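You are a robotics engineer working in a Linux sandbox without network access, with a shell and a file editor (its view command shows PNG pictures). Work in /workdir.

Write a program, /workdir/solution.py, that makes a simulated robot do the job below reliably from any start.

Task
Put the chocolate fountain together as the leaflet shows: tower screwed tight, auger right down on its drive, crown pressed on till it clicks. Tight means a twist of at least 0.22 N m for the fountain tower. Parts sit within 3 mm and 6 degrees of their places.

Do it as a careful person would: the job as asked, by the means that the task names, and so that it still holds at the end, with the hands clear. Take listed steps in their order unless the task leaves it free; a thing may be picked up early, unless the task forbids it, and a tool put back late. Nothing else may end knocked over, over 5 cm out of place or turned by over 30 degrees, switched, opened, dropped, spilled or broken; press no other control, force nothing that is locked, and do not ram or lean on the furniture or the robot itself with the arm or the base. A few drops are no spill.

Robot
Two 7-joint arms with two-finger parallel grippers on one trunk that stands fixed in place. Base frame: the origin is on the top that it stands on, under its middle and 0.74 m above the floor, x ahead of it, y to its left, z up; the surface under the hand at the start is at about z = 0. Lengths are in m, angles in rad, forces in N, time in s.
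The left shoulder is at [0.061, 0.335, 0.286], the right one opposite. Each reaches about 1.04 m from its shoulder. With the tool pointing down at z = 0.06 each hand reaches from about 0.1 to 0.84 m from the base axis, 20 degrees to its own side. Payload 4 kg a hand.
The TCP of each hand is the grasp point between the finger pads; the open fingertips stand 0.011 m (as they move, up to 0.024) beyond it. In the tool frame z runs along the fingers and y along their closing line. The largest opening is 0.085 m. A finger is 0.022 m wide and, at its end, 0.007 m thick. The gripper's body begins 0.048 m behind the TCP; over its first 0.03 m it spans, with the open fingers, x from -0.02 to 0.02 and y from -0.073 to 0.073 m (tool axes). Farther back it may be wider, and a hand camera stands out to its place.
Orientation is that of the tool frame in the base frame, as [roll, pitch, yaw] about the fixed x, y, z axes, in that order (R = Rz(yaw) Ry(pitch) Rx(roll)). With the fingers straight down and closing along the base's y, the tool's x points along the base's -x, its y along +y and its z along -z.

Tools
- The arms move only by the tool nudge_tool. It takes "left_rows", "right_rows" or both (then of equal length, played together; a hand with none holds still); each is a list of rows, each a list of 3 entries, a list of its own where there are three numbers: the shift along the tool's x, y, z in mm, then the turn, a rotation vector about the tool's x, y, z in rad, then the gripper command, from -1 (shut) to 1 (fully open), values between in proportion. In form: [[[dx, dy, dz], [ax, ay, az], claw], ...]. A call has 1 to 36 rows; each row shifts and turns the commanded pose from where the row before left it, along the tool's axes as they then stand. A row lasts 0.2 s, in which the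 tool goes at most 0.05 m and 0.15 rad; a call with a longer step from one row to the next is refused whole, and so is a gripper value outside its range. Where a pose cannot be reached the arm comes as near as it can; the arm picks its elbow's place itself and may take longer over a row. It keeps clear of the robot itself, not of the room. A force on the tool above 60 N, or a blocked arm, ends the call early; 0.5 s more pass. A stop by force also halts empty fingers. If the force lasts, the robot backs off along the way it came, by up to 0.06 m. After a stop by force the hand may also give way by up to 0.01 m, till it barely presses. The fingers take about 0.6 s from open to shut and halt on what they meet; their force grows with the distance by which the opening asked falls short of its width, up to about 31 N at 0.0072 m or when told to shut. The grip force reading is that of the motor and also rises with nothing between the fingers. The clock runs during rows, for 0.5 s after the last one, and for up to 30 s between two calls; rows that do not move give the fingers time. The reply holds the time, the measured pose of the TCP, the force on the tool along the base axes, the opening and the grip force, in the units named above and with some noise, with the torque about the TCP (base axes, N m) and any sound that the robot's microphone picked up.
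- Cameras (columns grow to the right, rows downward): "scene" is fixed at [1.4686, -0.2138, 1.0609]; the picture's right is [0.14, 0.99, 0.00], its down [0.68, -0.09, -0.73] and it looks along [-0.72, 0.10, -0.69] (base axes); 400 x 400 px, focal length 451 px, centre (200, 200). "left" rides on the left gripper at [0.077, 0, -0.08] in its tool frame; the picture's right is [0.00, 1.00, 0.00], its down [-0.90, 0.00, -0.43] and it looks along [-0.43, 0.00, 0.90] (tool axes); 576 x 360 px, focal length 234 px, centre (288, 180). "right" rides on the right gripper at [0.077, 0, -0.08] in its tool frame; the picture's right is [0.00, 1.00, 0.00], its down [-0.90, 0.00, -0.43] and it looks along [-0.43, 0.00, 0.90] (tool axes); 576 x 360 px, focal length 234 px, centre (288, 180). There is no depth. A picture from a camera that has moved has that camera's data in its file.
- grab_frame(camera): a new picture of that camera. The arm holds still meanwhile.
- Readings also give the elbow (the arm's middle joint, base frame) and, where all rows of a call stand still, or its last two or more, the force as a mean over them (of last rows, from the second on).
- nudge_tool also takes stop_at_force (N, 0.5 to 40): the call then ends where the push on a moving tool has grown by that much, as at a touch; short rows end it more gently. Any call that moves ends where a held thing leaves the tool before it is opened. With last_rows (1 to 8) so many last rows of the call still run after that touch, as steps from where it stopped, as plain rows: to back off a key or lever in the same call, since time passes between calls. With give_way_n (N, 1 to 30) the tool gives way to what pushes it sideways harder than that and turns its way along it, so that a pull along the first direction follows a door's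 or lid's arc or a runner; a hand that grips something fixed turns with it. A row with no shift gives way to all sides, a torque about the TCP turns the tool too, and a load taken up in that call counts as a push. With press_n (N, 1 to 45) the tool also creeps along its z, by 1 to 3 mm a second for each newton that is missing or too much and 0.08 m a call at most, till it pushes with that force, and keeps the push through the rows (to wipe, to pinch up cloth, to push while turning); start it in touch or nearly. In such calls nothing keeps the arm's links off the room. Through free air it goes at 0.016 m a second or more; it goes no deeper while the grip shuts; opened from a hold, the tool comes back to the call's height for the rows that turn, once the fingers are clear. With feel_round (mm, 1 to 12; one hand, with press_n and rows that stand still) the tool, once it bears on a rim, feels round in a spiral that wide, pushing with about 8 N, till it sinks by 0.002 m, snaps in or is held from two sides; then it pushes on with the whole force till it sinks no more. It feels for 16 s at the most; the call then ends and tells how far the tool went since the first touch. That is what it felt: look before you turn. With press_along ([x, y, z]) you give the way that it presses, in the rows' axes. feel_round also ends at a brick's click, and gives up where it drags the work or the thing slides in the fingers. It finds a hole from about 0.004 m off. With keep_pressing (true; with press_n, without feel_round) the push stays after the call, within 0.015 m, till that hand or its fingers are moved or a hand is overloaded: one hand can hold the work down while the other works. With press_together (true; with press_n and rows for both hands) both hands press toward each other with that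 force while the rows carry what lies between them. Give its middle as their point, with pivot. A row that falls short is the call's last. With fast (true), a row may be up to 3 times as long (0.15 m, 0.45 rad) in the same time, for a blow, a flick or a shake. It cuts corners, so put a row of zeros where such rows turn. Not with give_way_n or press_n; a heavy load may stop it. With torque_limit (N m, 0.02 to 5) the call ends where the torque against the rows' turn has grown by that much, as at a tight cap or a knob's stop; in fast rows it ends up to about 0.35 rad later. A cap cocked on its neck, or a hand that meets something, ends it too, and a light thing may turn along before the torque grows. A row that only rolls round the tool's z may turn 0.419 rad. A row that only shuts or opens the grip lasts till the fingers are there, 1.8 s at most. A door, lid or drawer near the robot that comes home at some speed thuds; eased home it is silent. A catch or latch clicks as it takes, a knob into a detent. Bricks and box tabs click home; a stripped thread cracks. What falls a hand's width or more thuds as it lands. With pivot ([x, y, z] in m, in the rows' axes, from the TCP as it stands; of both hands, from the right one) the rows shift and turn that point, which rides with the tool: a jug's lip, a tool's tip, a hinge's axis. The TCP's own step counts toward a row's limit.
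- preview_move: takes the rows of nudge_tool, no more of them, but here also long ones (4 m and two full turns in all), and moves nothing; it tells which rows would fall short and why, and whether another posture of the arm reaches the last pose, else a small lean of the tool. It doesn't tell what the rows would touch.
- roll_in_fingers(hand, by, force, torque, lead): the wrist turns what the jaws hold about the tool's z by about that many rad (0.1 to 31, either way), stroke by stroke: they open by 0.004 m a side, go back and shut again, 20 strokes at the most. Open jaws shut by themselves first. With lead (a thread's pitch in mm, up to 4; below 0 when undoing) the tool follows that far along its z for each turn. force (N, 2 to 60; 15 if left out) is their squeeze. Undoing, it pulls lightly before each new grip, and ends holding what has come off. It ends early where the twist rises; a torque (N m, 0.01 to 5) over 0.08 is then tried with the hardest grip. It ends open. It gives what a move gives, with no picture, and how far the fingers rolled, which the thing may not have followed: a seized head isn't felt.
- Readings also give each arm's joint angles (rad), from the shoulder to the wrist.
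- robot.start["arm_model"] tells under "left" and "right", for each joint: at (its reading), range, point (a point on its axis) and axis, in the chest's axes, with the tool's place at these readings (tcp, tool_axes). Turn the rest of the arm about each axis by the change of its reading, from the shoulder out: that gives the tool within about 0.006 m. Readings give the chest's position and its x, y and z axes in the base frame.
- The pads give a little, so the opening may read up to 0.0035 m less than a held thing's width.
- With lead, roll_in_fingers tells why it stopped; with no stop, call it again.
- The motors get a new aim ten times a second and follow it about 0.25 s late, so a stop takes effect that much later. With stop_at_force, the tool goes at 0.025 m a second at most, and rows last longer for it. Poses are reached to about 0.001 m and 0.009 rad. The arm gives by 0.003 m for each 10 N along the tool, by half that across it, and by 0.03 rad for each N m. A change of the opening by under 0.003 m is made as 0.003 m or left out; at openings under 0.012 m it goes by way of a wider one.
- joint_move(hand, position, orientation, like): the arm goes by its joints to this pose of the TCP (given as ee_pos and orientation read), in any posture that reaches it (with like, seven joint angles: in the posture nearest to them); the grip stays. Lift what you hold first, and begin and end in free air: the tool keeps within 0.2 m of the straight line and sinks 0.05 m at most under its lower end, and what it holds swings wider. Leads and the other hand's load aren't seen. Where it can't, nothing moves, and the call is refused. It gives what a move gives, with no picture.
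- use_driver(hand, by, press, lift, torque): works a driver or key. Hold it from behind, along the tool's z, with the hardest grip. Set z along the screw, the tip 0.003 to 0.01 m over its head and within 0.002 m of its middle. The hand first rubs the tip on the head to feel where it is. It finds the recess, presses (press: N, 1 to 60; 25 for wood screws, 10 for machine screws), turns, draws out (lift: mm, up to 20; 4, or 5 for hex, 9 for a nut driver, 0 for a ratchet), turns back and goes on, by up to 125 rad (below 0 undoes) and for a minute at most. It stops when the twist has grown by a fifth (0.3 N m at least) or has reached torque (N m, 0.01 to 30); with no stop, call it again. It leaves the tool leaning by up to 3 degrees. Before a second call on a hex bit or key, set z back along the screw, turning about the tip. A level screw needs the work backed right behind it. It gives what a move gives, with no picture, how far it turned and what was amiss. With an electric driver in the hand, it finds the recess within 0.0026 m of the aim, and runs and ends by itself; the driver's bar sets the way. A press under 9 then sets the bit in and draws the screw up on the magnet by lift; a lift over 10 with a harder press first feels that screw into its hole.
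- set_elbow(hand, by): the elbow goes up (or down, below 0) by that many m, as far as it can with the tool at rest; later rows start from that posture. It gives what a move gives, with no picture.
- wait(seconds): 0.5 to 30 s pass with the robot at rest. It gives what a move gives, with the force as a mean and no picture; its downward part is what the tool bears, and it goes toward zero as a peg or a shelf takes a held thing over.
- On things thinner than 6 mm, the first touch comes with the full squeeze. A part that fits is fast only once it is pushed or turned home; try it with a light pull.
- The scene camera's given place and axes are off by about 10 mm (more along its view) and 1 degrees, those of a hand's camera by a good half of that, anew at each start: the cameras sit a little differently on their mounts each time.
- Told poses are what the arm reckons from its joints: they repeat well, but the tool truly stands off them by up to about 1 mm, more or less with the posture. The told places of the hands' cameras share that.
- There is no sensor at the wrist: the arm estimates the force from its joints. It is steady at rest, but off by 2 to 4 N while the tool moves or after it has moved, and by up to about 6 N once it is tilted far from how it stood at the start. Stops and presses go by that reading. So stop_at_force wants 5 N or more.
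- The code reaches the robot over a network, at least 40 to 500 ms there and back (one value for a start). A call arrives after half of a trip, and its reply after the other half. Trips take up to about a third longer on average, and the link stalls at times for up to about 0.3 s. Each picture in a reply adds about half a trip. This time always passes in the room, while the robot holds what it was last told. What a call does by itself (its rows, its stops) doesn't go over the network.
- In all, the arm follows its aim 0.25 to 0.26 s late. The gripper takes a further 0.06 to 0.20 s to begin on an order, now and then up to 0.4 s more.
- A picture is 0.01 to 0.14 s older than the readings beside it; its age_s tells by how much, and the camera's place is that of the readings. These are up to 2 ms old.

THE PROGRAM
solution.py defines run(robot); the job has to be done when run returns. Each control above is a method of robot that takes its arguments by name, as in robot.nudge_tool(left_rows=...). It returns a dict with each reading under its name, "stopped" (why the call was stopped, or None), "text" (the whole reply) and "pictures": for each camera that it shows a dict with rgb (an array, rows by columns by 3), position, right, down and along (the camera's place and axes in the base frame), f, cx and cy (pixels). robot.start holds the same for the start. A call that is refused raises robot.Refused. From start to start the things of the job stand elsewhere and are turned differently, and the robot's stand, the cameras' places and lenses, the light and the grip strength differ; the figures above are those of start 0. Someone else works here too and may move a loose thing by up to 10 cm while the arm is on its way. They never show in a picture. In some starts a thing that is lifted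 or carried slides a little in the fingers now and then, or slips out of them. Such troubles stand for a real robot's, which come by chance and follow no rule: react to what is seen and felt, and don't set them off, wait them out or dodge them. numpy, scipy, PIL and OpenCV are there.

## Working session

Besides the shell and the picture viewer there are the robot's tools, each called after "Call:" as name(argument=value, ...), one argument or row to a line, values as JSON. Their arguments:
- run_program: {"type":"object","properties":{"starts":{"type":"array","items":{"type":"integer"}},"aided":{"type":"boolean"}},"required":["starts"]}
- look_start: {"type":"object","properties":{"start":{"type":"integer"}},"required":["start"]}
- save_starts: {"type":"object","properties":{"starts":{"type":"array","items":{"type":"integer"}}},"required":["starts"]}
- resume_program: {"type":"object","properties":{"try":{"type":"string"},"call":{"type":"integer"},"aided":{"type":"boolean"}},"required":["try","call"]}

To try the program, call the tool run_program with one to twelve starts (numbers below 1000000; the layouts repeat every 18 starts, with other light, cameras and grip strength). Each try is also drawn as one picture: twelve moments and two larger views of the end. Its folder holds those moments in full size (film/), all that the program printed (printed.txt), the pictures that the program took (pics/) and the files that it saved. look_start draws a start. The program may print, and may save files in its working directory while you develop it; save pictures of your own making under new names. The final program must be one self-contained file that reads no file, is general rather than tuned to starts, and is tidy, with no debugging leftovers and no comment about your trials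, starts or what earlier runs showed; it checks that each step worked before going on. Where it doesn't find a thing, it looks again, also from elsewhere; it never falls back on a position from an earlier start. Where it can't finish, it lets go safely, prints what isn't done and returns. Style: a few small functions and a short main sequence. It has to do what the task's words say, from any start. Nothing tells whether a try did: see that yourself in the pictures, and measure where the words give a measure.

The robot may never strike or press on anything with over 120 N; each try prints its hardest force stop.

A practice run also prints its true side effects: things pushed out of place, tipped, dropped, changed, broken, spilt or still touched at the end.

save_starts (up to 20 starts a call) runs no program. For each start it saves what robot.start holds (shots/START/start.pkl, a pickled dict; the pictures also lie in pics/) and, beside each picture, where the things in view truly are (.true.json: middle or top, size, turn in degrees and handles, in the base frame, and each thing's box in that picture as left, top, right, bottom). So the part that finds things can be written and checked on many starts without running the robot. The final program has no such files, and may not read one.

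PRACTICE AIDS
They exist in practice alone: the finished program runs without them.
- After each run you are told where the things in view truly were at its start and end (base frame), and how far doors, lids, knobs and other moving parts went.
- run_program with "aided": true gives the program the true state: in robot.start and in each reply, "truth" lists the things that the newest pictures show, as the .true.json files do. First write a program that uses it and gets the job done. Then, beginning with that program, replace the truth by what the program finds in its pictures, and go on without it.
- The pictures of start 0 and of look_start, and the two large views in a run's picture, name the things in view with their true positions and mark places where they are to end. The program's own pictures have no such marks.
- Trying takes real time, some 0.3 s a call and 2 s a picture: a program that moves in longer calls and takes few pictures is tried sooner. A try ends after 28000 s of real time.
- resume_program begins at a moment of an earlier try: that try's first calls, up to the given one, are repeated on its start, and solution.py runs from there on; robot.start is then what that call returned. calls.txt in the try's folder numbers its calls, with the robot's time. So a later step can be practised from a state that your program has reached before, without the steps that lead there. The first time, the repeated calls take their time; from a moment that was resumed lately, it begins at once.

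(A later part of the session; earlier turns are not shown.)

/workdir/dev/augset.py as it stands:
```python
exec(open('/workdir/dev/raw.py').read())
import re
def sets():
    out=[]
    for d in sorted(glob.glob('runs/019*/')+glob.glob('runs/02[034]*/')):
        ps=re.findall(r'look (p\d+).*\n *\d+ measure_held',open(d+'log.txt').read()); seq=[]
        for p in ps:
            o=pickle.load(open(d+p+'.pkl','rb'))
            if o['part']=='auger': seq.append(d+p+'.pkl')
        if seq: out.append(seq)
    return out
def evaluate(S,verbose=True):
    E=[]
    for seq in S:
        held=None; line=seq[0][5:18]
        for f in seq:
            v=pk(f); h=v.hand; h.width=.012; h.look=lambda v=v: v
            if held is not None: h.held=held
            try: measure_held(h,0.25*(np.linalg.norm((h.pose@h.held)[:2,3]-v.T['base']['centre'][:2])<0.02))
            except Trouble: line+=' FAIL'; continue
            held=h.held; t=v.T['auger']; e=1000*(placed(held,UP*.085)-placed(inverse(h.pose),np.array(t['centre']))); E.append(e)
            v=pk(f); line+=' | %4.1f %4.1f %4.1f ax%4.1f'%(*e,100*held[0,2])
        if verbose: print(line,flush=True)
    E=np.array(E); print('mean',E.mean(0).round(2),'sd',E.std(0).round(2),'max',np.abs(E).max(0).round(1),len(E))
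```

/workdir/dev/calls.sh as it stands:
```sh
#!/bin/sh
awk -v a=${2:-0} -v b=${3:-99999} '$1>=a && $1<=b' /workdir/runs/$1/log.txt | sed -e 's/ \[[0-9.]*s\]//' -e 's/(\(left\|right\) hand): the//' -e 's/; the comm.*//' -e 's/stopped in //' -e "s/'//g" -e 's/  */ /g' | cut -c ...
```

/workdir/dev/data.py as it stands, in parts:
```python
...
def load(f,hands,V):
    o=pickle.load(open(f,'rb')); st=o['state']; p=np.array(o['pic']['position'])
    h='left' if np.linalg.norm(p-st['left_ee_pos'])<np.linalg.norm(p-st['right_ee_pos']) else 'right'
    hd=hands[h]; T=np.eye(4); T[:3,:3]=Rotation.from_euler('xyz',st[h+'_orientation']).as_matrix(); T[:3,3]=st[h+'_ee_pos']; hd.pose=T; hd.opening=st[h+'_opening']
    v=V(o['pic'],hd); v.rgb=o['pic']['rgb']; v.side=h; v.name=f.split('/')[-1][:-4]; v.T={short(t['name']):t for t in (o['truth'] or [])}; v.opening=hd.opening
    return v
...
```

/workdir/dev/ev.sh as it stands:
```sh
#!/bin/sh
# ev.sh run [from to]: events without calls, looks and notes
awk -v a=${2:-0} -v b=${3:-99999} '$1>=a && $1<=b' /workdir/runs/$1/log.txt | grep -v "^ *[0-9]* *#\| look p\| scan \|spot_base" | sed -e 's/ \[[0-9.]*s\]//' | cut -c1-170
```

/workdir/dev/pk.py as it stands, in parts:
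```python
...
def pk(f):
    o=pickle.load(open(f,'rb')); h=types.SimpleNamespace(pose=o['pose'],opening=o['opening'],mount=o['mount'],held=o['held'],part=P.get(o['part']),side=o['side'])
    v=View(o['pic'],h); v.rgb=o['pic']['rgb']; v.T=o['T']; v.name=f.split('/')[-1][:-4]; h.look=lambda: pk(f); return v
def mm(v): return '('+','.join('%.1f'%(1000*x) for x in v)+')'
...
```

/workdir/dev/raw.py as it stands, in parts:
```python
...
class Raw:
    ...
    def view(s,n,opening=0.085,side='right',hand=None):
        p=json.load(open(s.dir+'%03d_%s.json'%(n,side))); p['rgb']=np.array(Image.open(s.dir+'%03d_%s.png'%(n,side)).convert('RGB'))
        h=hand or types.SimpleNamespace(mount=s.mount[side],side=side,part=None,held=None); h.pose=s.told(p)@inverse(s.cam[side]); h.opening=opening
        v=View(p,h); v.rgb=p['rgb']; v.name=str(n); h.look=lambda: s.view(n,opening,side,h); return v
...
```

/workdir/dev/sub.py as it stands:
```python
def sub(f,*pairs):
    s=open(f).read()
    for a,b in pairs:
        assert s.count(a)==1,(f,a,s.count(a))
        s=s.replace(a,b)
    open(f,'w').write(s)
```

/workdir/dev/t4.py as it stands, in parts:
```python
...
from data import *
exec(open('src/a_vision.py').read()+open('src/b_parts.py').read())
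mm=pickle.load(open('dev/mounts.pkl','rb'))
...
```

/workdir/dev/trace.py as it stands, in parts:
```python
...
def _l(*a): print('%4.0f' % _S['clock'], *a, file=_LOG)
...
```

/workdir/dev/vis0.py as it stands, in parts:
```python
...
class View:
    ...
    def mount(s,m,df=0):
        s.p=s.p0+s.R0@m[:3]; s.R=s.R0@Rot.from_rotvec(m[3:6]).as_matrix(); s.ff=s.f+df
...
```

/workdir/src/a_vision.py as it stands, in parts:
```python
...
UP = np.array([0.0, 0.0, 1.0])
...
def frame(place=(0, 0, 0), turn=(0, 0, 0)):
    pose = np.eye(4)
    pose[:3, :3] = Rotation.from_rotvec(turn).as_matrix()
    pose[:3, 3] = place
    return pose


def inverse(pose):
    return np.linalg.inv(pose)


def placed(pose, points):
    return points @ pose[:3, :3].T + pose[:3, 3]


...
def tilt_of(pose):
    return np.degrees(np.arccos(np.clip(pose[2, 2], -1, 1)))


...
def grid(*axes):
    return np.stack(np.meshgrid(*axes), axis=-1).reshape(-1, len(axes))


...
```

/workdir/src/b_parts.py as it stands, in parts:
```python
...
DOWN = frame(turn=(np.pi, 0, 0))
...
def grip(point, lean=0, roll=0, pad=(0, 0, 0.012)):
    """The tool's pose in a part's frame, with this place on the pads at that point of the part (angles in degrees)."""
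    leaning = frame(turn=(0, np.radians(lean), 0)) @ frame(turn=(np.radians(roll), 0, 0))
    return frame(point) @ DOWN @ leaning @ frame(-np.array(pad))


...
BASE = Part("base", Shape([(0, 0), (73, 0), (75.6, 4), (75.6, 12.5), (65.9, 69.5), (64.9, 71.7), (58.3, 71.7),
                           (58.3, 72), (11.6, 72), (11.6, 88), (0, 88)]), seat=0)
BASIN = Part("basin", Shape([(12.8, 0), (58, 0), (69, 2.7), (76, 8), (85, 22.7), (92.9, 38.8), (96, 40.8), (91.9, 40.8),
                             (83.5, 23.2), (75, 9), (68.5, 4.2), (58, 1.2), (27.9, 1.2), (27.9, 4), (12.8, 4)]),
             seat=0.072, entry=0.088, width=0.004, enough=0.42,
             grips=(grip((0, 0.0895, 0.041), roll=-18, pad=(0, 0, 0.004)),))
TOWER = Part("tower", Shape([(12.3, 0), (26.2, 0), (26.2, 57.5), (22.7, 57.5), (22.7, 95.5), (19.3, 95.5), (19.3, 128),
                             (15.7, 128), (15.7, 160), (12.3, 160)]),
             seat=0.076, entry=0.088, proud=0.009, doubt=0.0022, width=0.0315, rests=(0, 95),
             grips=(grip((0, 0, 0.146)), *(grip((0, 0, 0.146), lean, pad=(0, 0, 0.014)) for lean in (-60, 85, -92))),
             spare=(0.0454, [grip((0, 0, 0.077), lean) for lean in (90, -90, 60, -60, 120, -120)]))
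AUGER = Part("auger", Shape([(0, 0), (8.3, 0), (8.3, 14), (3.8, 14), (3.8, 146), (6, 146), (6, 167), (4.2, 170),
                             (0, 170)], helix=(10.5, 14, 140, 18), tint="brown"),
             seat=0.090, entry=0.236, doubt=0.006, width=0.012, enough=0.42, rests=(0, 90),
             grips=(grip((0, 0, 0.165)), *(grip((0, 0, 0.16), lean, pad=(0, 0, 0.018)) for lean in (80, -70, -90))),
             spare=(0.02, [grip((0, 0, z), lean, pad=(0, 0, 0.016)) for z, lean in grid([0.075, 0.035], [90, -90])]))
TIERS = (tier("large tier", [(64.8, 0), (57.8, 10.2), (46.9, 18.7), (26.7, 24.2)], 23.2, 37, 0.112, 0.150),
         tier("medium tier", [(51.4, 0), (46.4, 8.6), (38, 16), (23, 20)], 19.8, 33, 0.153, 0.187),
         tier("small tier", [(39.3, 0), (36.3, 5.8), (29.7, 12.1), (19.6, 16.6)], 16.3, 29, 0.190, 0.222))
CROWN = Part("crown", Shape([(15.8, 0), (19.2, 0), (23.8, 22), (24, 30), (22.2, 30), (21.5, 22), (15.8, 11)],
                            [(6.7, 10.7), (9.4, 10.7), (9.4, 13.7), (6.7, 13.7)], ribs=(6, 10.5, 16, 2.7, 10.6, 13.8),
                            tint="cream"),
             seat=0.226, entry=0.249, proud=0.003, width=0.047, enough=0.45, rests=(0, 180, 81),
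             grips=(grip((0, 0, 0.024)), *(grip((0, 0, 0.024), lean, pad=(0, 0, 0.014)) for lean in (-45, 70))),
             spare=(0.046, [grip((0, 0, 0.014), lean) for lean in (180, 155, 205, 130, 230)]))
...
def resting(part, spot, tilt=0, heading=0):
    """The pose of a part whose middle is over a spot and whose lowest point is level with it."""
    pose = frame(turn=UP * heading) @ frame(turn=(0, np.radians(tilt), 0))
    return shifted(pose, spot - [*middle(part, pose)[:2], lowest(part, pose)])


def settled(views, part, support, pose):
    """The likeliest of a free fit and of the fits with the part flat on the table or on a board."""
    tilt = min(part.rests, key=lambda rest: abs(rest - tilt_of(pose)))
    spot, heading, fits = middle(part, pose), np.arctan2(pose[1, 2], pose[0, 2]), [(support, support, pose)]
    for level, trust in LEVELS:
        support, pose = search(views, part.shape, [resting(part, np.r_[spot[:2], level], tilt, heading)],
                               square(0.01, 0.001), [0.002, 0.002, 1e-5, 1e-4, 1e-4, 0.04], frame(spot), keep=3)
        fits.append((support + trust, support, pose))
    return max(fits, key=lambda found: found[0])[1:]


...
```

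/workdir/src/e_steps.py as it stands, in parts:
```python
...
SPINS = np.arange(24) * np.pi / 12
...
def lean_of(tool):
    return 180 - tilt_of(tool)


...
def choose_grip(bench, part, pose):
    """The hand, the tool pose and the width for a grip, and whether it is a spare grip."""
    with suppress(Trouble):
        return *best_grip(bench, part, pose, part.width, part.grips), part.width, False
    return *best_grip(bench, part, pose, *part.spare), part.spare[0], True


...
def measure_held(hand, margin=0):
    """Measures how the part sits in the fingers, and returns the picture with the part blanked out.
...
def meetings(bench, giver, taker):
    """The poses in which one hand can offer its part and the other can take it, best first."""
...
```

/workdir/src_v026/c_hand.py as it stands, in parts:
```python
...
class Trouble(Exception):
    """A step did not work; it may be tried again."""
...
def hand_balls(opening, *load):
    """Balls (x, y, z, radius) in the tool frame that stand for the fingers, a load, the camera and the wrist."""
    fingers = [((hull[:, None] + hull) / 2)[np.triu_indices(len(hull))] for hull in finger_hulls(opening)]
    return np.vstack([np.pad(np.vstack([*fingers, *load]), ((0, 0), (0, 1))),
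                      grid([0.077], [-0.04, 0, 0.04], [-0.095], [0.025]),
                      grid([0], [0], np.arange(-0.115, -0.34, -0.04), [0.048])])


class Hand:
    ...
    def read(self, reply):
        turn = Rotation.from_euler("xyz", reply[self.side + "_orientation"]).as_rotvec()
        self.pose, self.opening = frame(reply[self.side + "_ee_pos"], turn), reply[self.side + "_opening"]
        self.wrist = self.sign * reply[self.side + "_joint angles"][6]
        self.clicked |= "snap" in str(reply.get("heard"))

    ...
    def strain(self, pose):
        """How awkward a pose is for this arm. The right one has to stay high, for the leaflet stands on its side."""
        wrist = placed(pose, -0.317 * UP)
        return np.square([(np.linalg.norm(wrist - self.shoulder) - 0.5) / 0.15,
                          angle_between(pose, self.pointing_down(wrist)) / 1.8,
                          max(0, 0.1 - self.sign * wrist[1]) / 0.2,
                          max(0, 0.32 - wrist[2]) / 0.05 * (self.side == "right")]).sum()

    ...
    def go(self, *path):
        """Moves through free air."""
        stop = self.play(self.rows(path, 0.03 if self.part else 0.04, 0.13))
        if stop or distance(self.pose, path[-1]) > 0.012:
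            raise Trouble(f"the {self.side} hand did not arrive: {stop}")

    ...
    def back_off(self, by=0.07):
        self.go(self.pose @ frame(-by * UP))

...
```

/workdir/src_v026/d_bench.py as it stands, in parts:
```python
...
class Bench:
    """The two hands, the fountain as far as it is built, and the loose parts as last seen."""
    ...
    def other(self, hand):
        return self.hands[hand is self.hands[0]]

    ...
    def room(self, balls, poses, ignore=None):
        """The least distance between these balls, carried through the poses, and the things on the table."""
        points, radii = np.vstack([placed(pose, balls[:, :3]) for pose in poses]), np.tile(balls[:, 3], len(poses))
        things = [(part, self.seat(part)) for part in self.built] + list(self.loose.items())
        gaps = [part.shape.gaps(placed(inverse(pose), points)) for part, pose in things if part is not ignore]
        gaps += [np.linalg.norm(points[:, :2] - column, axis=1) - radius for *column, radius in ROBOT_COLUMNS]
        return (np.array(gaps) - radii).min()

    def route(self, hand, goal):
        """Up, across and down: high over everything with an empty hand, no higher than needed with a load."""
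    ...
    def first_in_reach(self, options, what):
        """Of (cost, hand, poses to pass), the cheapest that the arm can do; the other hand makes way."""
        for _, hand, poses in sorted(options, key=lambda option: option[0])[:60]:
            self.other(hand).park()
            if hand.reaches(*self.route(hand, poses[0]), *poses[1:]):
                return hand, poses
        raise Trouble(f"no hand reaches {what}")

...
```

View /tmp/m.png

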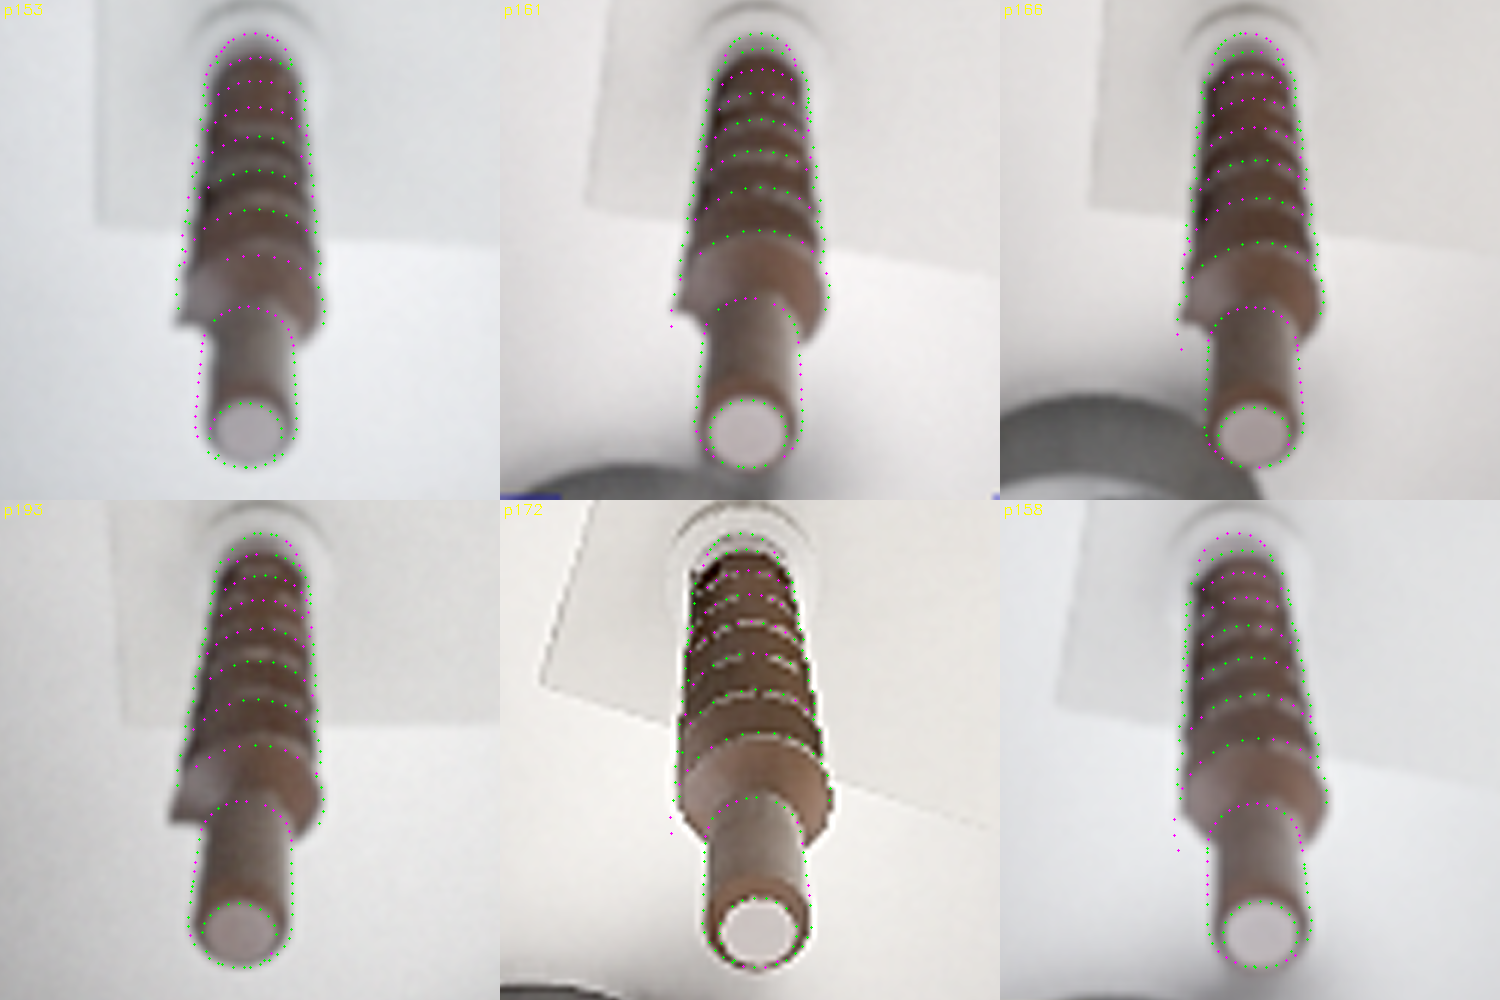

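```bash
cd /workdir; python - <<'E'
exec(open('dev/sub.py').read())
sub('src/b_parts.py',
('''        fits.append((support + trust, support, pose))
''','''        slender = part is AUGER and tilt == 0       # seen end on, it shows little of its height
        fits.append((support + trust * (2.5 if slender else 1), support, pose))
'''))
E
rm -rf src_thin; cp -r src src_thin; sed -i 's/helix=(10.5, 14/helix=(10.25, 14/; s/(6, 146), (6, 167)/(5.8, 146), (5.8, 167)/' src_thin/b_parts.py
cat > /tmp/t8.py <<'E'
import sys
exec(open('dev/augset.py').read().replace("exec(open('/workdir/dev/raw.py').read())","exec(open('/workdir/dev/raw.py').read().replace(\"dev/pk.py').read()\",\"dev/pk.py').read().replace('/workdir/src/','/workdir/%s/')\"))"%sys.argv[1]))
print(sys.argv[1],AUGER.shape.helix); E=[]
for seq in sets():
    v=pk(seq[0]); t=v.T['auger']
    if abs(v.hand.held[2,2])<.9: continue
    true=placed(inverse(v.tool),np.array(t['centre'])); held=v.hand.held.copy(); off=true-placed(held,UP*.085)
    if abs(off[2])>.005: held[:3,3]+=off*[1,0,1]      # as if the close look had been right
    held=held@frame(turn=UP*np.random.uniform(0,6))
    for k,f in enumerate(seq[:2]):
        v=pk(f); h=v.hand; h.width=.012; h.look=lambda v=v: v; h.held=held; measure_held(h,.25*k); held=h.held
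    E.append([*(1000*(placed(held,UP*.085)-true)),100*held[0,2],1000*(held[0,3]-true[0])])
E=np.array(E); print(E.mean(0).round(2),E.std(0).round(2),np.abs(E).max(0).round(1),len(E))
for run,hs in (('026_start1019',(211,214)),('026_start1016',(213,216))):
    R=Raw(run); R.mount=pickle.load(open('/tmp/%s.mount'%run,'rb')); out=[]
    for k in range(6):
        held=frame([np.random.uniform(-.001,.001),0,.1775])@DOWN@frame(turn=UP*k)
        for j,n in enumerate(hs):
            v=R.view(n,.012); h=v.hand; h.part=AUGER; h.width=.012; h.held=held; h.look=lambda v=v: v; measure_held(h,.25*j); held=h.held
        out.append(mm(held[:3,3]))
    print(run,*out)
E
export OMP_NUM_THREADS=1; (python /tmp/t8.py src; python /tmp/t6.py src) > /tmp/o1 2>&1 & (python /tmp/t8.py src_thin; python /tmp/t6.py src_thin) > /tmp/o2 2>&1; wait; cat /tmp/o1 /tmp/o2
```

```text
src (10.5, 14, 140, 18)
[ 0.28 -0.31  1.04 -0.86  1.01] [1.54 0.72 2.02 0.82 1.25] [3.4 1.7 6.1 2.5 2.9] 24
026_start1019 (0.5,1.9,177.4) (0.6,1.9,177.4) (1.2,1.7,174.5) (0.5,1.8,177.4) (0.4,1.9,177.4) (0.5,1.9,177.5)
026_start1016 (1.8,1.9,179.0) (1.5,1.8,180.5) (1.2,1.7,182.0) (0.1,1.4,186.4) (0.7,1.5,184.8) (0.9,1.7,183.4)
src close [-0.38  0.12 -0.    0.66] [0.76 0.61 0.   0.06] [2.1 1.2 0.  0.7] 0.45 26
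 seated [-4.1 -3.4 -3.4 -3.  -2.9 -2.8 -2.7 -1.9 -1.6 -1.5 -0.8 -0.5 -0.4 -0.3
 -0.1  0.3  0.3  0.3  0.6  0.8  0.9  2.5  2.7  3.9  4.5  5. ] 0.49
 scan [0.18 0.22 0.24 0.24 0.28 0.28 0.28 0.3  0.3  0.31 0.31 0.31 0.31 0.32
 0.32 0.32 0.32 0.32 0.32 0.33 0.33 0.33 0.34 0.34 0.35 0.36]
src_thin (10.25, 14, 140, 18)
[ 0.72 -0.34  0.39 -0.54  1.19] [0.95 0.71 0.95 0.78 1.03] [2.4 1.5 3.2 2.1 3.1] 24
026_start1019 (1.6,1.7,172.9) (2.0,1.8,171.4) (2.0,1.8,171.4) (1.6,1.7,173.0) (1.6,1.8,173.0) (0.9,1.7,175.9)
026_start1016 (0.7,1.5,184.9) (1.3,1.7,181.9) (1.6,1.7,180.5) (2.2,1.8,177.5) (1.9,1.8,179.0) (1.9,1.8,179.0)
src_thin close [-0.35  0.16 -0.    0.67] [0.73 0.58 0.   0.05] [2.1 1.2 0.  0.7] 0.53 26
 seated [-4.1 -3.4 -3.4 -3.  -2.9 -2.8 -2.7 -1.9 -1.6 -1.5 -0.8 -0.5 -0.4 -0.3
 -0.1  0.3  0.3  0.3  0.6  0.8  0.9  2.5  2.7  3.9  4.5  5. ] 0.49
 scan [0.19 0.19 0.25 0.26 0.26 0.27 0.27 0.28 0.29 0.29 0.3  0.3  0.3  0.31
 0.31 0.31 0.32 0.32 0.32 0.32 0.33 0.33 0.34 0.34 0.35 0.36]
```

```bash
cd /workdir; rm -rf src_thin; sed -i 's/helix=(10.5, 14/helix=(10.35, 14/; s/(6, 146), (6, 167)/(5.9, 146), (5.9, 167)/' src/b_parts.py; cat dev/drop.py | head -30; cat > /tmp/t9.py <<'E'
exec(open('dev/pk.py').read())
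import time
class Rb:
    start=pickle.load(open('shots/1019/start.pkl','rb'))
    class Refused(Exception): pass
Hand.park=lambda s: None
Hand.reaches=lambda s,*p: all(np.linalg.norm(placed(q,-0.317*UP)-s.shoulder)<0.72 for q in p)
def mk(part):
    b=Bench(Rb); b.axis=frame([.46,-.022,0]); b.built=[BASE,BASIN]+[TOWER]*(part is AUGER)
    for h in b.hands: h.pose=h.home
    b.loose={TIERS[0]:frame([.387,.197,.008]),TIERS[1]:frame([.218,.333,.005]),TIERS[2]:frame([.261,.055,.008]),CROWN:frame([.206,.19,.008])}
    if part is TOWER: b.loose[AUGER]=frame([.117,.179,.008])
    return b
def tryit(b,part,pose):
    try: h,tool,w,sp=choose_grip(b,part,pose)
    except Trouble: return 'none'
    if not sp: return 'direct'
    h.part,h.held,h.width,h.opening=part,inverse(tool)@pose,w,w; n=len(meetings(b,h,b.other(h))); h.part=None
    return 'spare' if n else 'nomeet'
b=mk(AUGER)
for x,y,hd in ((.283,-.069,-37),(.283,-.069,143),(.283,-.069,10),(.055,.253,129),(.055,.253,-51)): print(x,y,hd,tryit(b,AUGER,resting(AUGER,np.array([x,y,0]),90,np.radians(hd))))
for t in TIERS:
    b=mk(AUGER); b.loose={}; print(t.name,[tryit(b,t,resting(t,np.array([.25,.1,0]),tilt,hd)) for tilt,hd in ((180,0),(t.rests[2],0),(t.rests[2],2),(t.rests[2],4))])
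import collections; rng=np.random.default_rng(0)
for part in (AUGER,TOWER):
    b=mk(part); C=collections.Counter(); k=0
    while k<30:
        pose=resting(part,np.array([rng.uniform(0,.38),rng.uniform(-.12,.3),0]),part.rests[1],rng.uniform(0,6.28))
        if b.room(np.pad(part.shape.body,((0,0),(0,1))),[pose])<.004: continue
        k+=1; r=tryit(b,part,pose); C[r]+=1
        if r in('none','nomeet'): print(part.name,r,mm(pose[:2,3]),mm(placed(pose,UP*part.shape.height)[:2]))
    print(part.name,dict(C))
E
timeout 550 python /tmp/t9.py
```

```text
# dev: lets parts fall on purpose, to practise the recovery
_DROP = {'tower': 0.5, 'auger': 0.1, 'crown': 1.2}
_carry = carry
def carry(bench, hand, part):
    tilt = _DROP.pop(part.name, None) if lean_of(hand.pose) < 10 else None
    if tilt is not None:
        rng = np.random.default_rng(int(1e5 * abs(bench.axis[0, 3])) + len(part.name))
        way = unit((bench.axis[:3, 3] - hand.pose[:3, 3]) * [1, 1, 0])
        hand.go(shifted(hand.pose, 0.04 * UP))
        goal = shifted(hand.pose, way * rng.uniform(0.0, 0.05)) @ frame(turn=(0, -tilt * 0.8, 0))
        if part is TOWER: goal = shifted(hand.pose, way * 0.03) @ frame(turn=tilt * spokes(rng.uniform(0, 6.28)))
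        if hand.reaches(goal): hand.go(goal)
        hand.claw = 1.0; _part, hand.part = hand.part, None; hand.spin(0); hand.spin(0); _S['held'] = None
        _l('DROPPED', part.name); raise Trouble('dropped on purpose')
    return _carry(bench, hand, part)
0.283 -0.069 -37 direct
0.283 -0.069 143 direct
0.283 -0.069 10 spare
0.055 0.253 129 spare
0.055 0.253 -51 direct
large tier ['spare', 'spare', 'spare', 'spare']
medium tier ['spare', 'spare', 'spare', 'spare']
small tier ['spare', 'spare', 'spare', 'spare']
auger none (303.0,-2.9) (322.0,166.1)
auger none (272.0,129.1) (353.3,-20.2)
auger {'direct': 22, 'spare': 6, 'none': 2}
tower none (306.2,-6.7) (411.1,-126.7)
tower none (44.3,87.5) (98.2,237.4)
tower none (142.1,151.8) (296.9,114.1)
tower none (63.3,106.7) (33.5,263.3)
tower {'none': 4, 'direct': 22, 'spare': 4}
```

```bash
cd /workdir; python - <<'E'
exec(open('dev/sub.py').read())
sub('src/b_parts.py',('''             spare=(0.02, [grip((0, 0, z), lean, pad=(0, 0, 0.016)) for z, lean in grid([0.075, 0.035], [90, -90])]))
''','''             spare=(0.02, [grip((0, 0, z), lean, pad=(0, 0, 0.016))
                           for z, lean in product((0.075, 0.035, 0.115), (90, -90))]))
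'''))
E
cat > dev/drop3.py <<'E'
# dev: topples the auger (and in some starts the tower) on purpose, forces the spare grips and turn_in; ends after the auger
STEPS = STEPS[:3]; _carry = carry; _TODO = {}; _F = {'sits': 1}
def carry(bench, hand, part):
    if not _TODO.pop(part.name, None): return _carry(bench, hand, part)
    rng = np.random.default_rng(int(1e6 * abs(hand.mount[0, 3]))); opts = []
    for k in range(300):
        foot, hd = np.array([rng.uniform(0.12, 0.34), rng.uniform(-0.16, 0.12), 0.022 if part is TOWER else 0.014]), rng.uniform(0, 6.28)
        lying = frame(foot, UP * hd) @ frame(turn=(0, np.pi / 2, 0))
        if bench.room(np.pad(part.shape.body, ((0, 0), (0, 1))), [lying]) < 0.015 or placed(lying, UP * 0.17)[1] < -0.2: continue
        for spin in SPINS[::3]:
            tool = frame(foot, UP * hd) @ frame(turn=(0, 0.5, 0)) @ frame(turn=UP * spin) @ inverse(hand.held)
            if bench.room(hand_balls(0.085), [tool]) > 0.02 and lean_of(tool) < 60: opts.append((hand.strain(tool), hand, [tool]))
        if len(opts) > 6: break
    _, (tool,) = bench.first_in_reach(opts, 'drop'); hand.go(*bench.route(hand, tool))
    hand.part = None; hand.claw = 1.0; hand.spin(0); hand.spin(0); _S['held'] = None; _F[part.name] = 1
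    _l('DROPPED', part.name); hand.back_off(0.05); raise Trouble('dropped on purpose')
_best = best_grip
def best_grip(bench, part, pose, width, grips):
    if grips is part.grips and _F.get(part.name) and tilt_of(pose) > 60: raise Trouble('forced spare')
    return _best(bench, part, pose, width, grips)
_sits = sits
def sits(part, pose):
    return False if part is AUGER and _F.pop('sits', 0) else _sits(part, pose)
_cal = calibrate
def calibrate(bench, hand):
    _cal(bench, hand)
    if hand.side == 'right': _TODO['tower' if int(round(_S['T']['base']['yaw'])) % 3 == 0 else 'auger'] = 1
E
awk 'length>120{print FILENAME": "$0}' src/*.py; sh dev/build.sh drop3; python -c "import solution"; rm -f log.txt; python - <<'E'
for s,y in ((0,127),(1,-145),(2,-139),(3,112),(4,-161),(5,143),(6,36),(7,156),(8,-159),(9,164),(10,126),(11,28)): print(s,y%3,end=' | ')
E
```

```text
1327 solution.py
0 1 | 1 2 | 2 2 | 3 1 | 4 1 | 5 2 | 6 0 | 7 0 | 8 0 | 9 2 | 10 0 | 11 1 | 
```

Call:
run_program(
  starts=[1016,1019,1998,2000,2003,2004,2007],
  aided=true,
)

```text
start 1016: the program ran to its end; ended at 544 s after 237 calls; force stops 0; side effects: none; picture: runs/028_start1016/film.png
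truly, at the start (base frame, m): chocolate fountain base middle [0.47, -0.053, 0.051], turned -159.0 degrees; fountain basin middle [0.686, -0.307, 0.029], turned -92.0 degrees; fountain auger middle [0.117, 0.117, 0.093], turned 135.0 degrees; large fountain tier middle [0.336, 0.091, 0.027], turned 135.0 degrees; medium fountain tier middle [0.266, 0.221, 0.025], turned 135.0 degrees; small fountain tier middle [0.23, -0.03, 0.023], turned 14.0 degrees; fountain tower middle [0.18, 0.06, 0.088], turned 135.0 degrees; fountain crown middle [0.206, 0.125, 0.023], turned 135.0 degrees; fountain parts board middle [0.251, 0.103, 0.011], turned 135.0 degrees
truly, at the end (base frame, m): chocolate fountain base middle [0.47, -0.054, 0.051], turned -159.0 degrees; fountain basin middle [0.471, -0.053, 0.093], turned -72.0 degrees; fountain auger middle [0.47, -0.054, 0.175], turned 45.0 degrees; large fountain tier middle [0.336, 0.091, 0.027], turned 135.0 degrees; medium fountain tier middle [0.266, 0.221, 0.025], turned 135.0 degrees; small fountain tier middle [0.23, -0.03, 0.023], turned 14.0 degrees; fountain tower middle [0.47, -0.054, 0.156], turned 79.0 degrees; fountain crown middle [0.206, 0.125, 0.023], turned 135.0 degrees; fountain leaflet middle [0.43, -0.467, 0.133], turned 126.0 degrees
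dropped on purpose
The fountain is put together.

start 1019: the program ran to its end; ended at 455 s after 241 calls; force stops 0; side effects: none; picture: runs/028_start1019/film.png
truly, at the start (base frame, m): chocolate fountain base middle [0.46, -0.022, 0.051], turned 28.0 degrees; fountain basin middle [0.673, -0.22, 0.029], turned 102.0 degrees; fountain auger middle [0.117, 0.179, 0.093], turned 136.0 degrees; large fountain tier middle [0.387, 0.197, 0.027], turned 166.0 degrees; medium fountain tier middle [0.218, 0.333, 0.022], turned 7.0 degrees; small fountain tier middle [0.261, 0.055, 0.023], turned 136.0 degrees; fountain tower middle [0.182, 0.124, 0.088], turned 136.0 degrees; fountain crown middle [0.206, 0.19, 0.023], turned 136.0 degrees; fountain parts board middle [0.252, 0.168, 0.011], turned 136.0 degrees
truly, at the end (base frame, m): chocolate fountain base middle [0.46, -0.022, 0.051], turned 28.0 degrees; fountain basin middle [0.46, -0.022, 0.093], turned 118.0 degrees; fountain auger middle [0.46, -0.022, 0.175], turned 67.0 degrees; large fountain tier middle [0.387, 0.197, 0.027], turned 166.0 degrees; medium fountain tier middle [0.218, 0.333, 0.022], turned 7.0 degrees; small fountain tier middle [0.261, 0.055, 0.023], turned 136.0 degrees; fountain tower middle [0.46, -0.022, 0.156], turned 130.0 degrees; fountain crown middle [0.206, 0.19, 0.023], turned 136.0 degrees; fountain leaflet middle [0.438, -0.375, 0.133], turned 132.0 degrees
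no hand reaches drop
The fountain is put together.

start 1998: the program ran to its end; ended at 593 s after 263 calls; force stops 0; side effects: none; picture: runs/028_start1998/film.png
truly, at the start (base frame, m): chocolate fountain base middle [0.433, -0.094, 0.051], turned 127.0 degrees; fountain basin middle [0.697, -0.305, 0.029], turned 166.0 degrees; fountain auger middle [0.11, 0.093, 0.093], turned 143.0 degrees; large fountain tier middle [0.363, 0.113, 0.027], turned 163.0 degrees; medium fountain tier middle [0.23, 0.248, 0.024], turned -90.0 degrees; small fountain tier middle [0.244, -0.025, 0.023], turned 71.0 degrees; fountain tower middle [0.181, 0.047, 0.088], turned 143.0 degrees; fountain crown middle [0.197, 0.115, 0.023], turned 143.0 degrees; basin board middle [0.64, -0.288, 0.004], turned 131.0 degrees; fountain parts board middle [0.245, 0.099, 0.011], turned 143.0 degrees; fountain leaflet middle [0.467, -0.501, 0.133], turned 142.0 degrees
truly, at the end (base frame, m): chocolate fountain base middle [0.433, -0.093, 0.051], turned 126.0 degrees; fountain basin middle [0.433, -0.093, 0.093], turned 159.0 degrees; fountain auger middle [0.433, -0.093, 0.175], turned -52.0 degrees; large fountain tier middle [0.363, 0.113, 0.027], turned 163.0 degrees; medium fountain tier middle [0.23, 0.248, 0.024], turned -90.0 degrees; small fountain tier middle [0.244, -0.025, 0.023], turned 71.0 degrees; fountain tower middle [0.433, -0.093, 0.156], turned 135.0 degrees; fountain crown middle [0.197, 0.115, 0.023], turned 143.0 degrees; fountain leaflet middle [0.467, -0.501, 0.133], turned 142.0 degrees
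the tower slipped out of the fingers
dropped on purpose
The fountain is put together.

start 2000: the program ran to its end; ended at 547 s after 272 calls; force stops 0; side effects: none; picture: runs/028_start2000/film.png
truly, at the start (base frame, m): chocolate fountain base middle [0.389, -0.141, 0.051], turned -139.0 degrees; fountain basin middle [0.606, -0.329, 0.029], turned 141.0 degrees; fountain auger middle [0.081, 0.081, 0.093], turned 135.0 degrees; large fountain tier middle [0.325, 0.062, 0.027], turned -34.0 degrees; medium fountain tier middle [0.26, 0.232, 0.022], turned 17.0 degrees; small fountain tier middle [0.223, -0.046, 0.023], turned 135.0 degrees; fountain tower middle [0.145, 0.025, 0.088], turned 135.0 degrees; fountain crown middle [0.17, 0.09, 0.023], turned 135.0 degrees; basin board middle [0.606, -0.329, 0.004], turned 141.0 degrees; fountain parts board middle [0.216, 0.067, 0.011], turned 135.0 degrees; fountain leaflet middle [0.394, -0.53, 0.133], turned 144.0 degrees
truly, at the end (base frame, m): chocolate fountain base middle [0.389, -0.141, 0.051], turned -139.0 degrees; fountain basin middle [0.389, -0.141, 0.093], turned 141.0 degrees; fountain auger middle [0.389, -0.141, 0.175], turned 48.0 degrees; large fountain tier middle [0.325, 0.062, 0.027], turned -34.0 degrees; medium fountain tier middle [0.26, 0.232, 0.022], turned 17.0 degrees; small fountain tier middle [0.223, -0.046, 0.023], turned 135.0 degrees; fountain tower middle [0.389, -0.141, 0.156], turned 97.0 degrees; fountain crown middle [0.17, 0.09, 0.023], turned 135.0 degrees; fountain leaflet middle [0.394, -0.53, 0.133], turned 144.0 degrees
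no hand reaches drop
The fountain is put together.

start 2003: the program ran to its end; ended at 818 s after 433 calls; force stops 0; side effects: none; picture: runs/028_start2003/film.png
truly, at the start (base frame, m): chocolate fountain base middle [0.444, -0.088, 0.051], turned 143.0 degrees; fountain basin middle [0.67, -0.283, 0.029], turned -117.0 degrees; fountain auger middle [0.117, 0.117, 0.093], turned 135.0 degrees; large fountain tier middle [0.389, 0.132, 0.027], turned -175.0 degrees; medium fountain tier middle [0.236, 0.3, 0.021], turned -58.0 degrees; small fountain tier middle [0.258, -0.011, 0.023], turned 135.0 degrees; fountain tower middle [0.18, 0.06, 0.088], turned 135.0 degrees; fountain crown middle [0.206, 0.125, 0.023], turned 135.0 degrees; fountain parts board middle [0.251, 0.103, 0.011], turned 135.0 degrees
truly, at the end (base frame, m): chocolate fountain base middle [0.444, -0.088, 0.051], turned 143.0 degrees; fountain basin middle [0.444, -0.088, 0.093], turned -119.0 degrees; fountain auger middle [0.018, 0.055, 0.01], turned -122.0 degrees; large fountain tier middle [0.389, 0.132, 0.027], turned -175.0 degrees; medium fountain tier middle [0.236, 0.3, 0.021], turned -58.0 degrees; small fountain tier middle [0.258, -0.011, 0.023], turned 135.0 degrees; fountain tower middle [0.444, -0.088, 0.156], turned 105.0 degrees; fountain crown middle [0.206, 0.125, 0.023], turned 135.0 degrees; fountain leaflet middle [0.446, -0.491, 0.133], turned 137.0 degrees
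dropped on purpose
no hand reaches the auger
no hand reaches the auger
no hand reaches the auger
no hand reaches the auger
no hand reaches the auger
no hand reaches the auger
no hand reaches the auger
Stopped: the auger could not be put in its place. Not done: auger

start 2004: the program ran to its end; ended at 503 s after 243 calls; force stops 0; side effects: none; picture: runs/028_start2004/film.png
truly, at the start (base frame, m): chocolate fountain base middle [0.464, -0.098, 0.051], turned 36.0 degrees; fountain basin middle [0.668, -0.268, 0.029], turned 52.0 degrees; fountain auger middle [0.117, 0.117, 0.093], turned 135.0 degrees; large fountain tier middle [0.377, 0.131, 0.027], turned -117.0 degrees; medium fountain tier middle [0.235, 0.273, 0.022], turned -6.0 degrees; small fountain tier middle [0.258, -0.011, 0.023], turned 135.0 degrees; fountain tower middle [0.18, 0.06, 0.088], turned 135.0 degrees; fountain crown middle [0.206, 0.125, 0.023], turned 135.0 degrees; fountain parts board middle [0.251, 0.103, 0.011], turned 135.0 degrees
truly, at the end (base frame, m): chocolate fountain base middle [0.465, -0.094, 0.051], turned 39.0 degrees; fountain basin middle [0.465, -0.093, 0.093], turned 60.0 degrees; fountain auger middle [0.465, -0.094, 0.175], turned 55.0 degrees; large fountain tier middle [0.377, 0.131, 0.027], turned -117.0 degrees; medium fountain tier middle [0.235, 0.273, 0.022], turned -6.0 degrees; small fountain tier middle [0.258, -0.011, 0.023], turned 135.0 degrees; fountain tower middle [0.465, -0.094, 0.156], turned 130.0 degrees; fountain crown middle [0.206, 0.125, 0.023], turned 135.0 degrees; fountain leaflet middle [0.466, -0.475, 0.133], turned 140.0 degrees
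dropped on purpose
The fountain is put together.

start 2007: the program ran to its end; ended at 822 s after 275 calls; force stops 0; side effects: none; picture: runs/028_start2007/film.png
truly, at the start (base frame, m): chocolate fountain base middle [0.421, -0.098, 0.051], turned 164.0 degrees; fountain basin middle [0.704, -0.304, 0.029], turned -118.0 degrees; fountain auger middle [0.117, 0.117, 0.093], turned 135.0 degrees; large fountain tier middle [0.395, 0.146, 0.026], turned 51.0 degrees; medium fountain tier middle [0.235, 0.299, 0.021], turned 55.0 degrees; small fountain tier middle [0.238, -0.008, 0.023], turned 141.0 degrees; fountain tower middle [0.18, 0.06, 0.088], turned 135.0 degrees; fountain crown middle [0.221, 0.139, 0.023], turned 11.0 degrees; fountain parts board middle [0.251, 0.103, 0.011], turned 135.0 degrees
truly, at the end (base frame, m): chocolate fountain base middle [0.421, -0.096, 0.051], turned 162.0 degrees; fountain basin middle [0.421, -0.096, 0.093], turned -118.0 degrees; fountain auger middle [0.262, -0.07, 0.018], turned -79.0 degrees; large fountain tier middle [0.395, 0.146, 0.026], turned 51.0 degrees; medium fountain tier middle [0.235, 0.299, 0.021], turned 55.0 degrees; small fountain tier middle [0.238, -0.008, 0.023], turned 141.0 degrees; fountain tower middle [0.421, -0.096, 0.156], turned 114.0 degrees; fountain crown middle [0.221, 0.139, 0.023], turned 11.0 degrees; fountain leaflet middle [0.408, -0.458, 0.133], turned 144.0 degrees
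the auger slipped out of the fingers
Stopped: the auger is nowhere to be seen. Not done: auger
```

```bash
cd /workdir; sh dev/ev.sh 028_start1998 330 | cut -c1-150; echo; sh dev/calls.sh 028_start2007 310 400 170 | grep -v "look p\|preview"
```

```text
 344 twist False 4.2 tower 142.0 base 127.0 foot [0.079, 0.239]
 362 twist False 4.2 tower -98.0 base 127.0 foot [0.077, 0.237]
 378 twist True 2.4 tower 135.0 base 126.0 foot [0.076, 0.236]
 388 twist True 0.53 tower 135.0 base 126.0 foot [0.076, 0.236]
 392 track_fountain moved 1.1 (434.2,-91.9) ERR(1.2,1.1,-0.5) tt0 0.67 0.60 0.59
 392 on_fountain tower (434.0,-92.1,77.1) t0.0 ERR(1.0,0.9,1.1) tt0 0.60 0.59 0.78
 392 install tower DONE [0.076, 0.236]
 392 choose_grip auger (0.012, False) right lean 0 x-head 65
 402 close_look (111.0,94.6,8.0) t0.0 ERR(1.0,1.6,0.0) tt0 0.71 0.64 0.70
 405 close_look (111.1,94.5,8.0) t0.0 ERR(1.1,1.5,0.0) tt0 0.73 0.60 0.72
 420 DROPPED auger
 421    MOVED auger [0.25, 0.124, 0.078] [0.262, 0.159, 0.019] t 90
 421 TROUBLE in put dropped on purpose
 470 study auger (234.0,79.1,18.3) t90.0 ERR(0.5,0.2,-0.7) tt90 ['0.32', '0.27', '0.33', '0.24']
 477 choose_grip auger (0.02, True) right lean 0 x-head 70
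 500 close_look (234.6,79.7,18.4) t90.0 ERR(0.9,0.9,-0.6) tt90 0.55 0.46 0.56
 507 measure_held (-77.1,0.1,14.9) ax(100.0,-0.0,1.7) ERR(0.7,-0.8,-0.7) tt90 0.56 0.43 0.46
 517 measure_held (-77.1,-0.2,16.9) ax(100.0,0.2,-0.6) ERR(-0.5,-1.3,0.5) tt56 0.46 0.49 0.50
 543    MOVED auger [0.461, 0.165, 0.373] [0.4, 0.015, 0.225] t 0
 543 measure_held (1.4,-0.4,177.1) ax(0.5,0.5,-100.0) ERR(1.2,-0.3,-0.1) tt1 0.50 0.61 0.61
 543 track_fountain moved 1.7 (432.8,-92.9) ERR(-0.2,0.1,-0.5) tt0 0.61 0.61 0.73
 548    MOVED auger [0.4, 0.015, 0.225] [0.432, -0.093, 0.341] t 1
 548 measure_held (1.4,-0.4,177.1) ax(0.5,0.5,-100.0) ERR(0.4,0.6,-0.3) tt1 0.73 0.67 0.67
 552    MOVED auger [0.432, -0.093, 0.341] [0.431, -0.093, 0.336] t 1
 561    MOVED auger [0.433, -0.093, 0.335] [0.433, -0.094, 0.175] t 1
 561 thread_in True (433.8,-94.9,90.3) t0.3
 564 track_fountain moved 0.6 (432.8,-93.5) ERR(-0.2,-0.5,-0.5) tt0 0.67 0.67 0.66
 564 on_fountain auger (434.4,-93.5,89.7) t0.0 ERR(2.4,-0.5,-0.3) tt0 0.67 0.66 0.75
 575 track_fountain moved 1.1 (433.6,-92.7) ERR(0.6,0.3,-0.5) tt0 0.66 0.75 0.65
 586 track_fountain moved 0.8 (433.0,-93.1) ERR(-0.0,-0.1,-0.5) tt0 0.75 0.65 0.58
 586 on_fountain auger (434.4,-93.3,91.9) t0.0 ERR(1.4,-0.3,1.9) tt0 0.65 0.58 0.63
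 586 install auger DONE [0.09, 0.26]

 312 #138 r 36 (419.9,-96.2,241.9) op32.0 g41 q1=0.5 q7=-0.4 el0.68 F[-0.8, -0.1, -1.2] Tz0.01 {press_n: 6, torque_limit: 0.35200000000000004} STOP row 24 torque grew by 
 313 #139 r 1 (420.6,-96.4,242.2) op58.5 q1=0.5 q7=-0.4 el0.68 
 313 twist True 2.4 tower 38.0 base 162.0 foot [0.078, 0.238]
 315 #140 r 5 (421.3,-96.2,242.2) op58.5 q1=0.4 q7=0.3 el0.68 
 318 #141 r 7 (421.2,-96.8,209.7) op58.5 g0 q1=0.4 q7=0.3 el0.67 F[-0.4, 0.9, -0.4] Tz0.14 {stop_at_force: 7} 
 319 #142 r 1 (421.4,-96.9,210.2) op58.5 q1=0.4 q7=0.2 el0.67 
 320 #143 r 1 (420.6,-96.2,210.8) op37.6 q1=0.4 q7=0.2 el0.67 
 330 #144 r 36 (420.5,-96.1,210.5) op37.6 g41 q1=0.5 q7=-0.2 el0.68 F[-3.9, -0.7, 7.7] Tz0.12 {press_n: 6, torque_limit: 0.35200000000000004} 
 332 #145 r 1 (420.5,-96.1,210.5) op58.0 q1=0.5 q7=-0.2 el0.68 
 332 twist False 0.53 tower 7.0 base 162.0 foot [0.078, 0.238]
 333 #146 r 1 (421.6,-96.8,246.9) op58.0 q1=0.5 q7=-0.2 el0.68 
 336 #147 r 8 (421.4,-96.8,246.6) op58.0 q1=0.3 q7=1.1 el0.68 
 337 #148 r 1 (421.6,-96.7,243.4) op58.0 g0 q1=0.3 q7=1.1 el0.68 F[0.9, 0.5, -1.2] Tz0.05 {stop_at_force: 7} 
 339 #149 r 1 (421.2,-96.7,243.4) op31.6 q1=0.3 q7=1.1 el0.68 
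 348 #150 r 36 (420.3,-95.6,242.4) op31.6 g40 q1=0.6 q7=-1.1 el0.68 F[-1.9, 0.3, 4.2] Tz0.09 {press_n: 6, torque_limit: 0.35200000000000004} 
 350 #151 r 1 (420.2,-95.6,242.3) op58.0 q1=0.6 q7=-1.1 el0.68 
 350 twist False 2.4 tower -130.0 base 162.0 foot [0.077, 0.237]
 354 #152 r 12 (422.2,-96.6,238.5) op58.0 q1=0.3 q7=1.0 el0.68 
 355 #153 r 1 (421.9,-96.2,242.9) op58.0 g0 q1=0.3 q7=1.0 el0.68 F[-0.2, 0.8, -2.0] Tz0.09 {stop_at_force: 7} 
 356 #154 r 1 (421.1,-96.4,243.0) op31.6 q1=0.3 q7=1.0 el0.68 
 364 #155 r 36 (421.4,-96.1,242.2) op30.8 g41 q1=0.6 q7=-0.9 el0.68 F[0.4, 2.0, -1.8] Tz-0.22 {press_n: 6, torque_limit: 0.35200000000000004} STOP row 33 torque grew by t
 365 #156 r 1 (421.4,-96.0,242.2) op58.5 q1=0.6 q7=-0.9 el0.68 
 365 twist True 2.4 tower 114.0 base 162.0 foot [0.076, 0.236]
 368 #157 r 7 (421.5,-95.7,241.9) op58.5 q1=0.4 q7=0.3 el0.68 
 370 #158 r 7 (421.9,-96.8,210.5) op58.5 g0 q1=0.4 q7=0.3 el0.67 F[0.3, 0.6, -2.1] Tz0.09 {stop_at_force: 7} 
 371 #159 r 1 (421.8,-96.8,210.9) op58.5 q1=0.4 q7=0.2 el0.67 
 373 #160 r 1 (420.8,-96.2,210.9) op38.8 q1=0.4 q7=0.2 el0.67 
 375 #161 r 36 (420.8,-96.2,210.9) op38.8 g40 q1=0.4 q7=0.2 el0.67 F[-1.3, 1.5, 0.7] Tz0.00 {press_n: 6, torque_limit: 0.35200000000000004} STOP row 3 torque grew by the 
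 376 #162 r 1 (420.9,-96.2,210.9) op58.0 q1=0.4 q7=0.2 el0.67 
 376 twist True 0.53 tower 114.0 base 162.0 foot [0.076, 0.236]
 378 #163 r 2 (421.5,-96.3,251.2) op58.0 q1=0.4 q7=0.2 el0.68 
 379 #164 r 2 (421.2,-96.7,321.0) op58.0 q1=0.4 q7=0.2 el0.69 
 380 #165 r 2 (421.4,-96.7,320.5) op58.0 q1=0.4 q7=0.0 el0.69 
 380 track_fountain moved 1.3 (422.4,-94.7) ERR(1.4,1.3,-0.5) tt0 0.69 0.46 0.52
 380 on_fountain tower (422.1,-95.7,75.1) t0.0 ERR(1.1,0.3,-0.9) tt0 0.46 0.52 0.67
 380 install tower DONE [0.076, 0.236]
 383 #167 r 3 (421.8,-96.7,420.2) op58.0 q1=0.4 q7=0.0 el0.69 
 386 #168 joint_move right [-0.319, 0.213, 0.023, 1.255, -0.007, 1.676, 0.023] 
 391 #170 l 18 (199.0,-3.6,318.7) op85.2 q1=0.5 q7=-0.3 el0.70 
 392 #171 l 1 (199.5,-2.9,318.9) op85.2 q1=0.5 q7=-0.3 el0.70 
 394 #173 l 3 (219.4,79.8,319.8) op85.2 q1=0.3 q7=0.0 el0.71 
 394 scan large tier 0.44 (393.8,144.9,5.5) t5.1 ERR(-0.1,0.1,-2.1) tt7
 394 scan medium tier 0.41 (235.9,296.5,4.4) t6.5 ERR(0.4,-0.7,-0.2) tt5
 394 scan small tier 0.35 (237.7,-7.9,8.0) t0.0 ERR(-0.3,0.1,-0.5) tt0
 394 scan auger 0.31 (117.7,115.3,8.0) t0.0 ERR(0.7,-1.7,-0.0) tt0
 394 scan crown 0.37 (221.3,137.3,8.0) t0.0 ERR(0.3,-1.7,-0.0) tt0
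```

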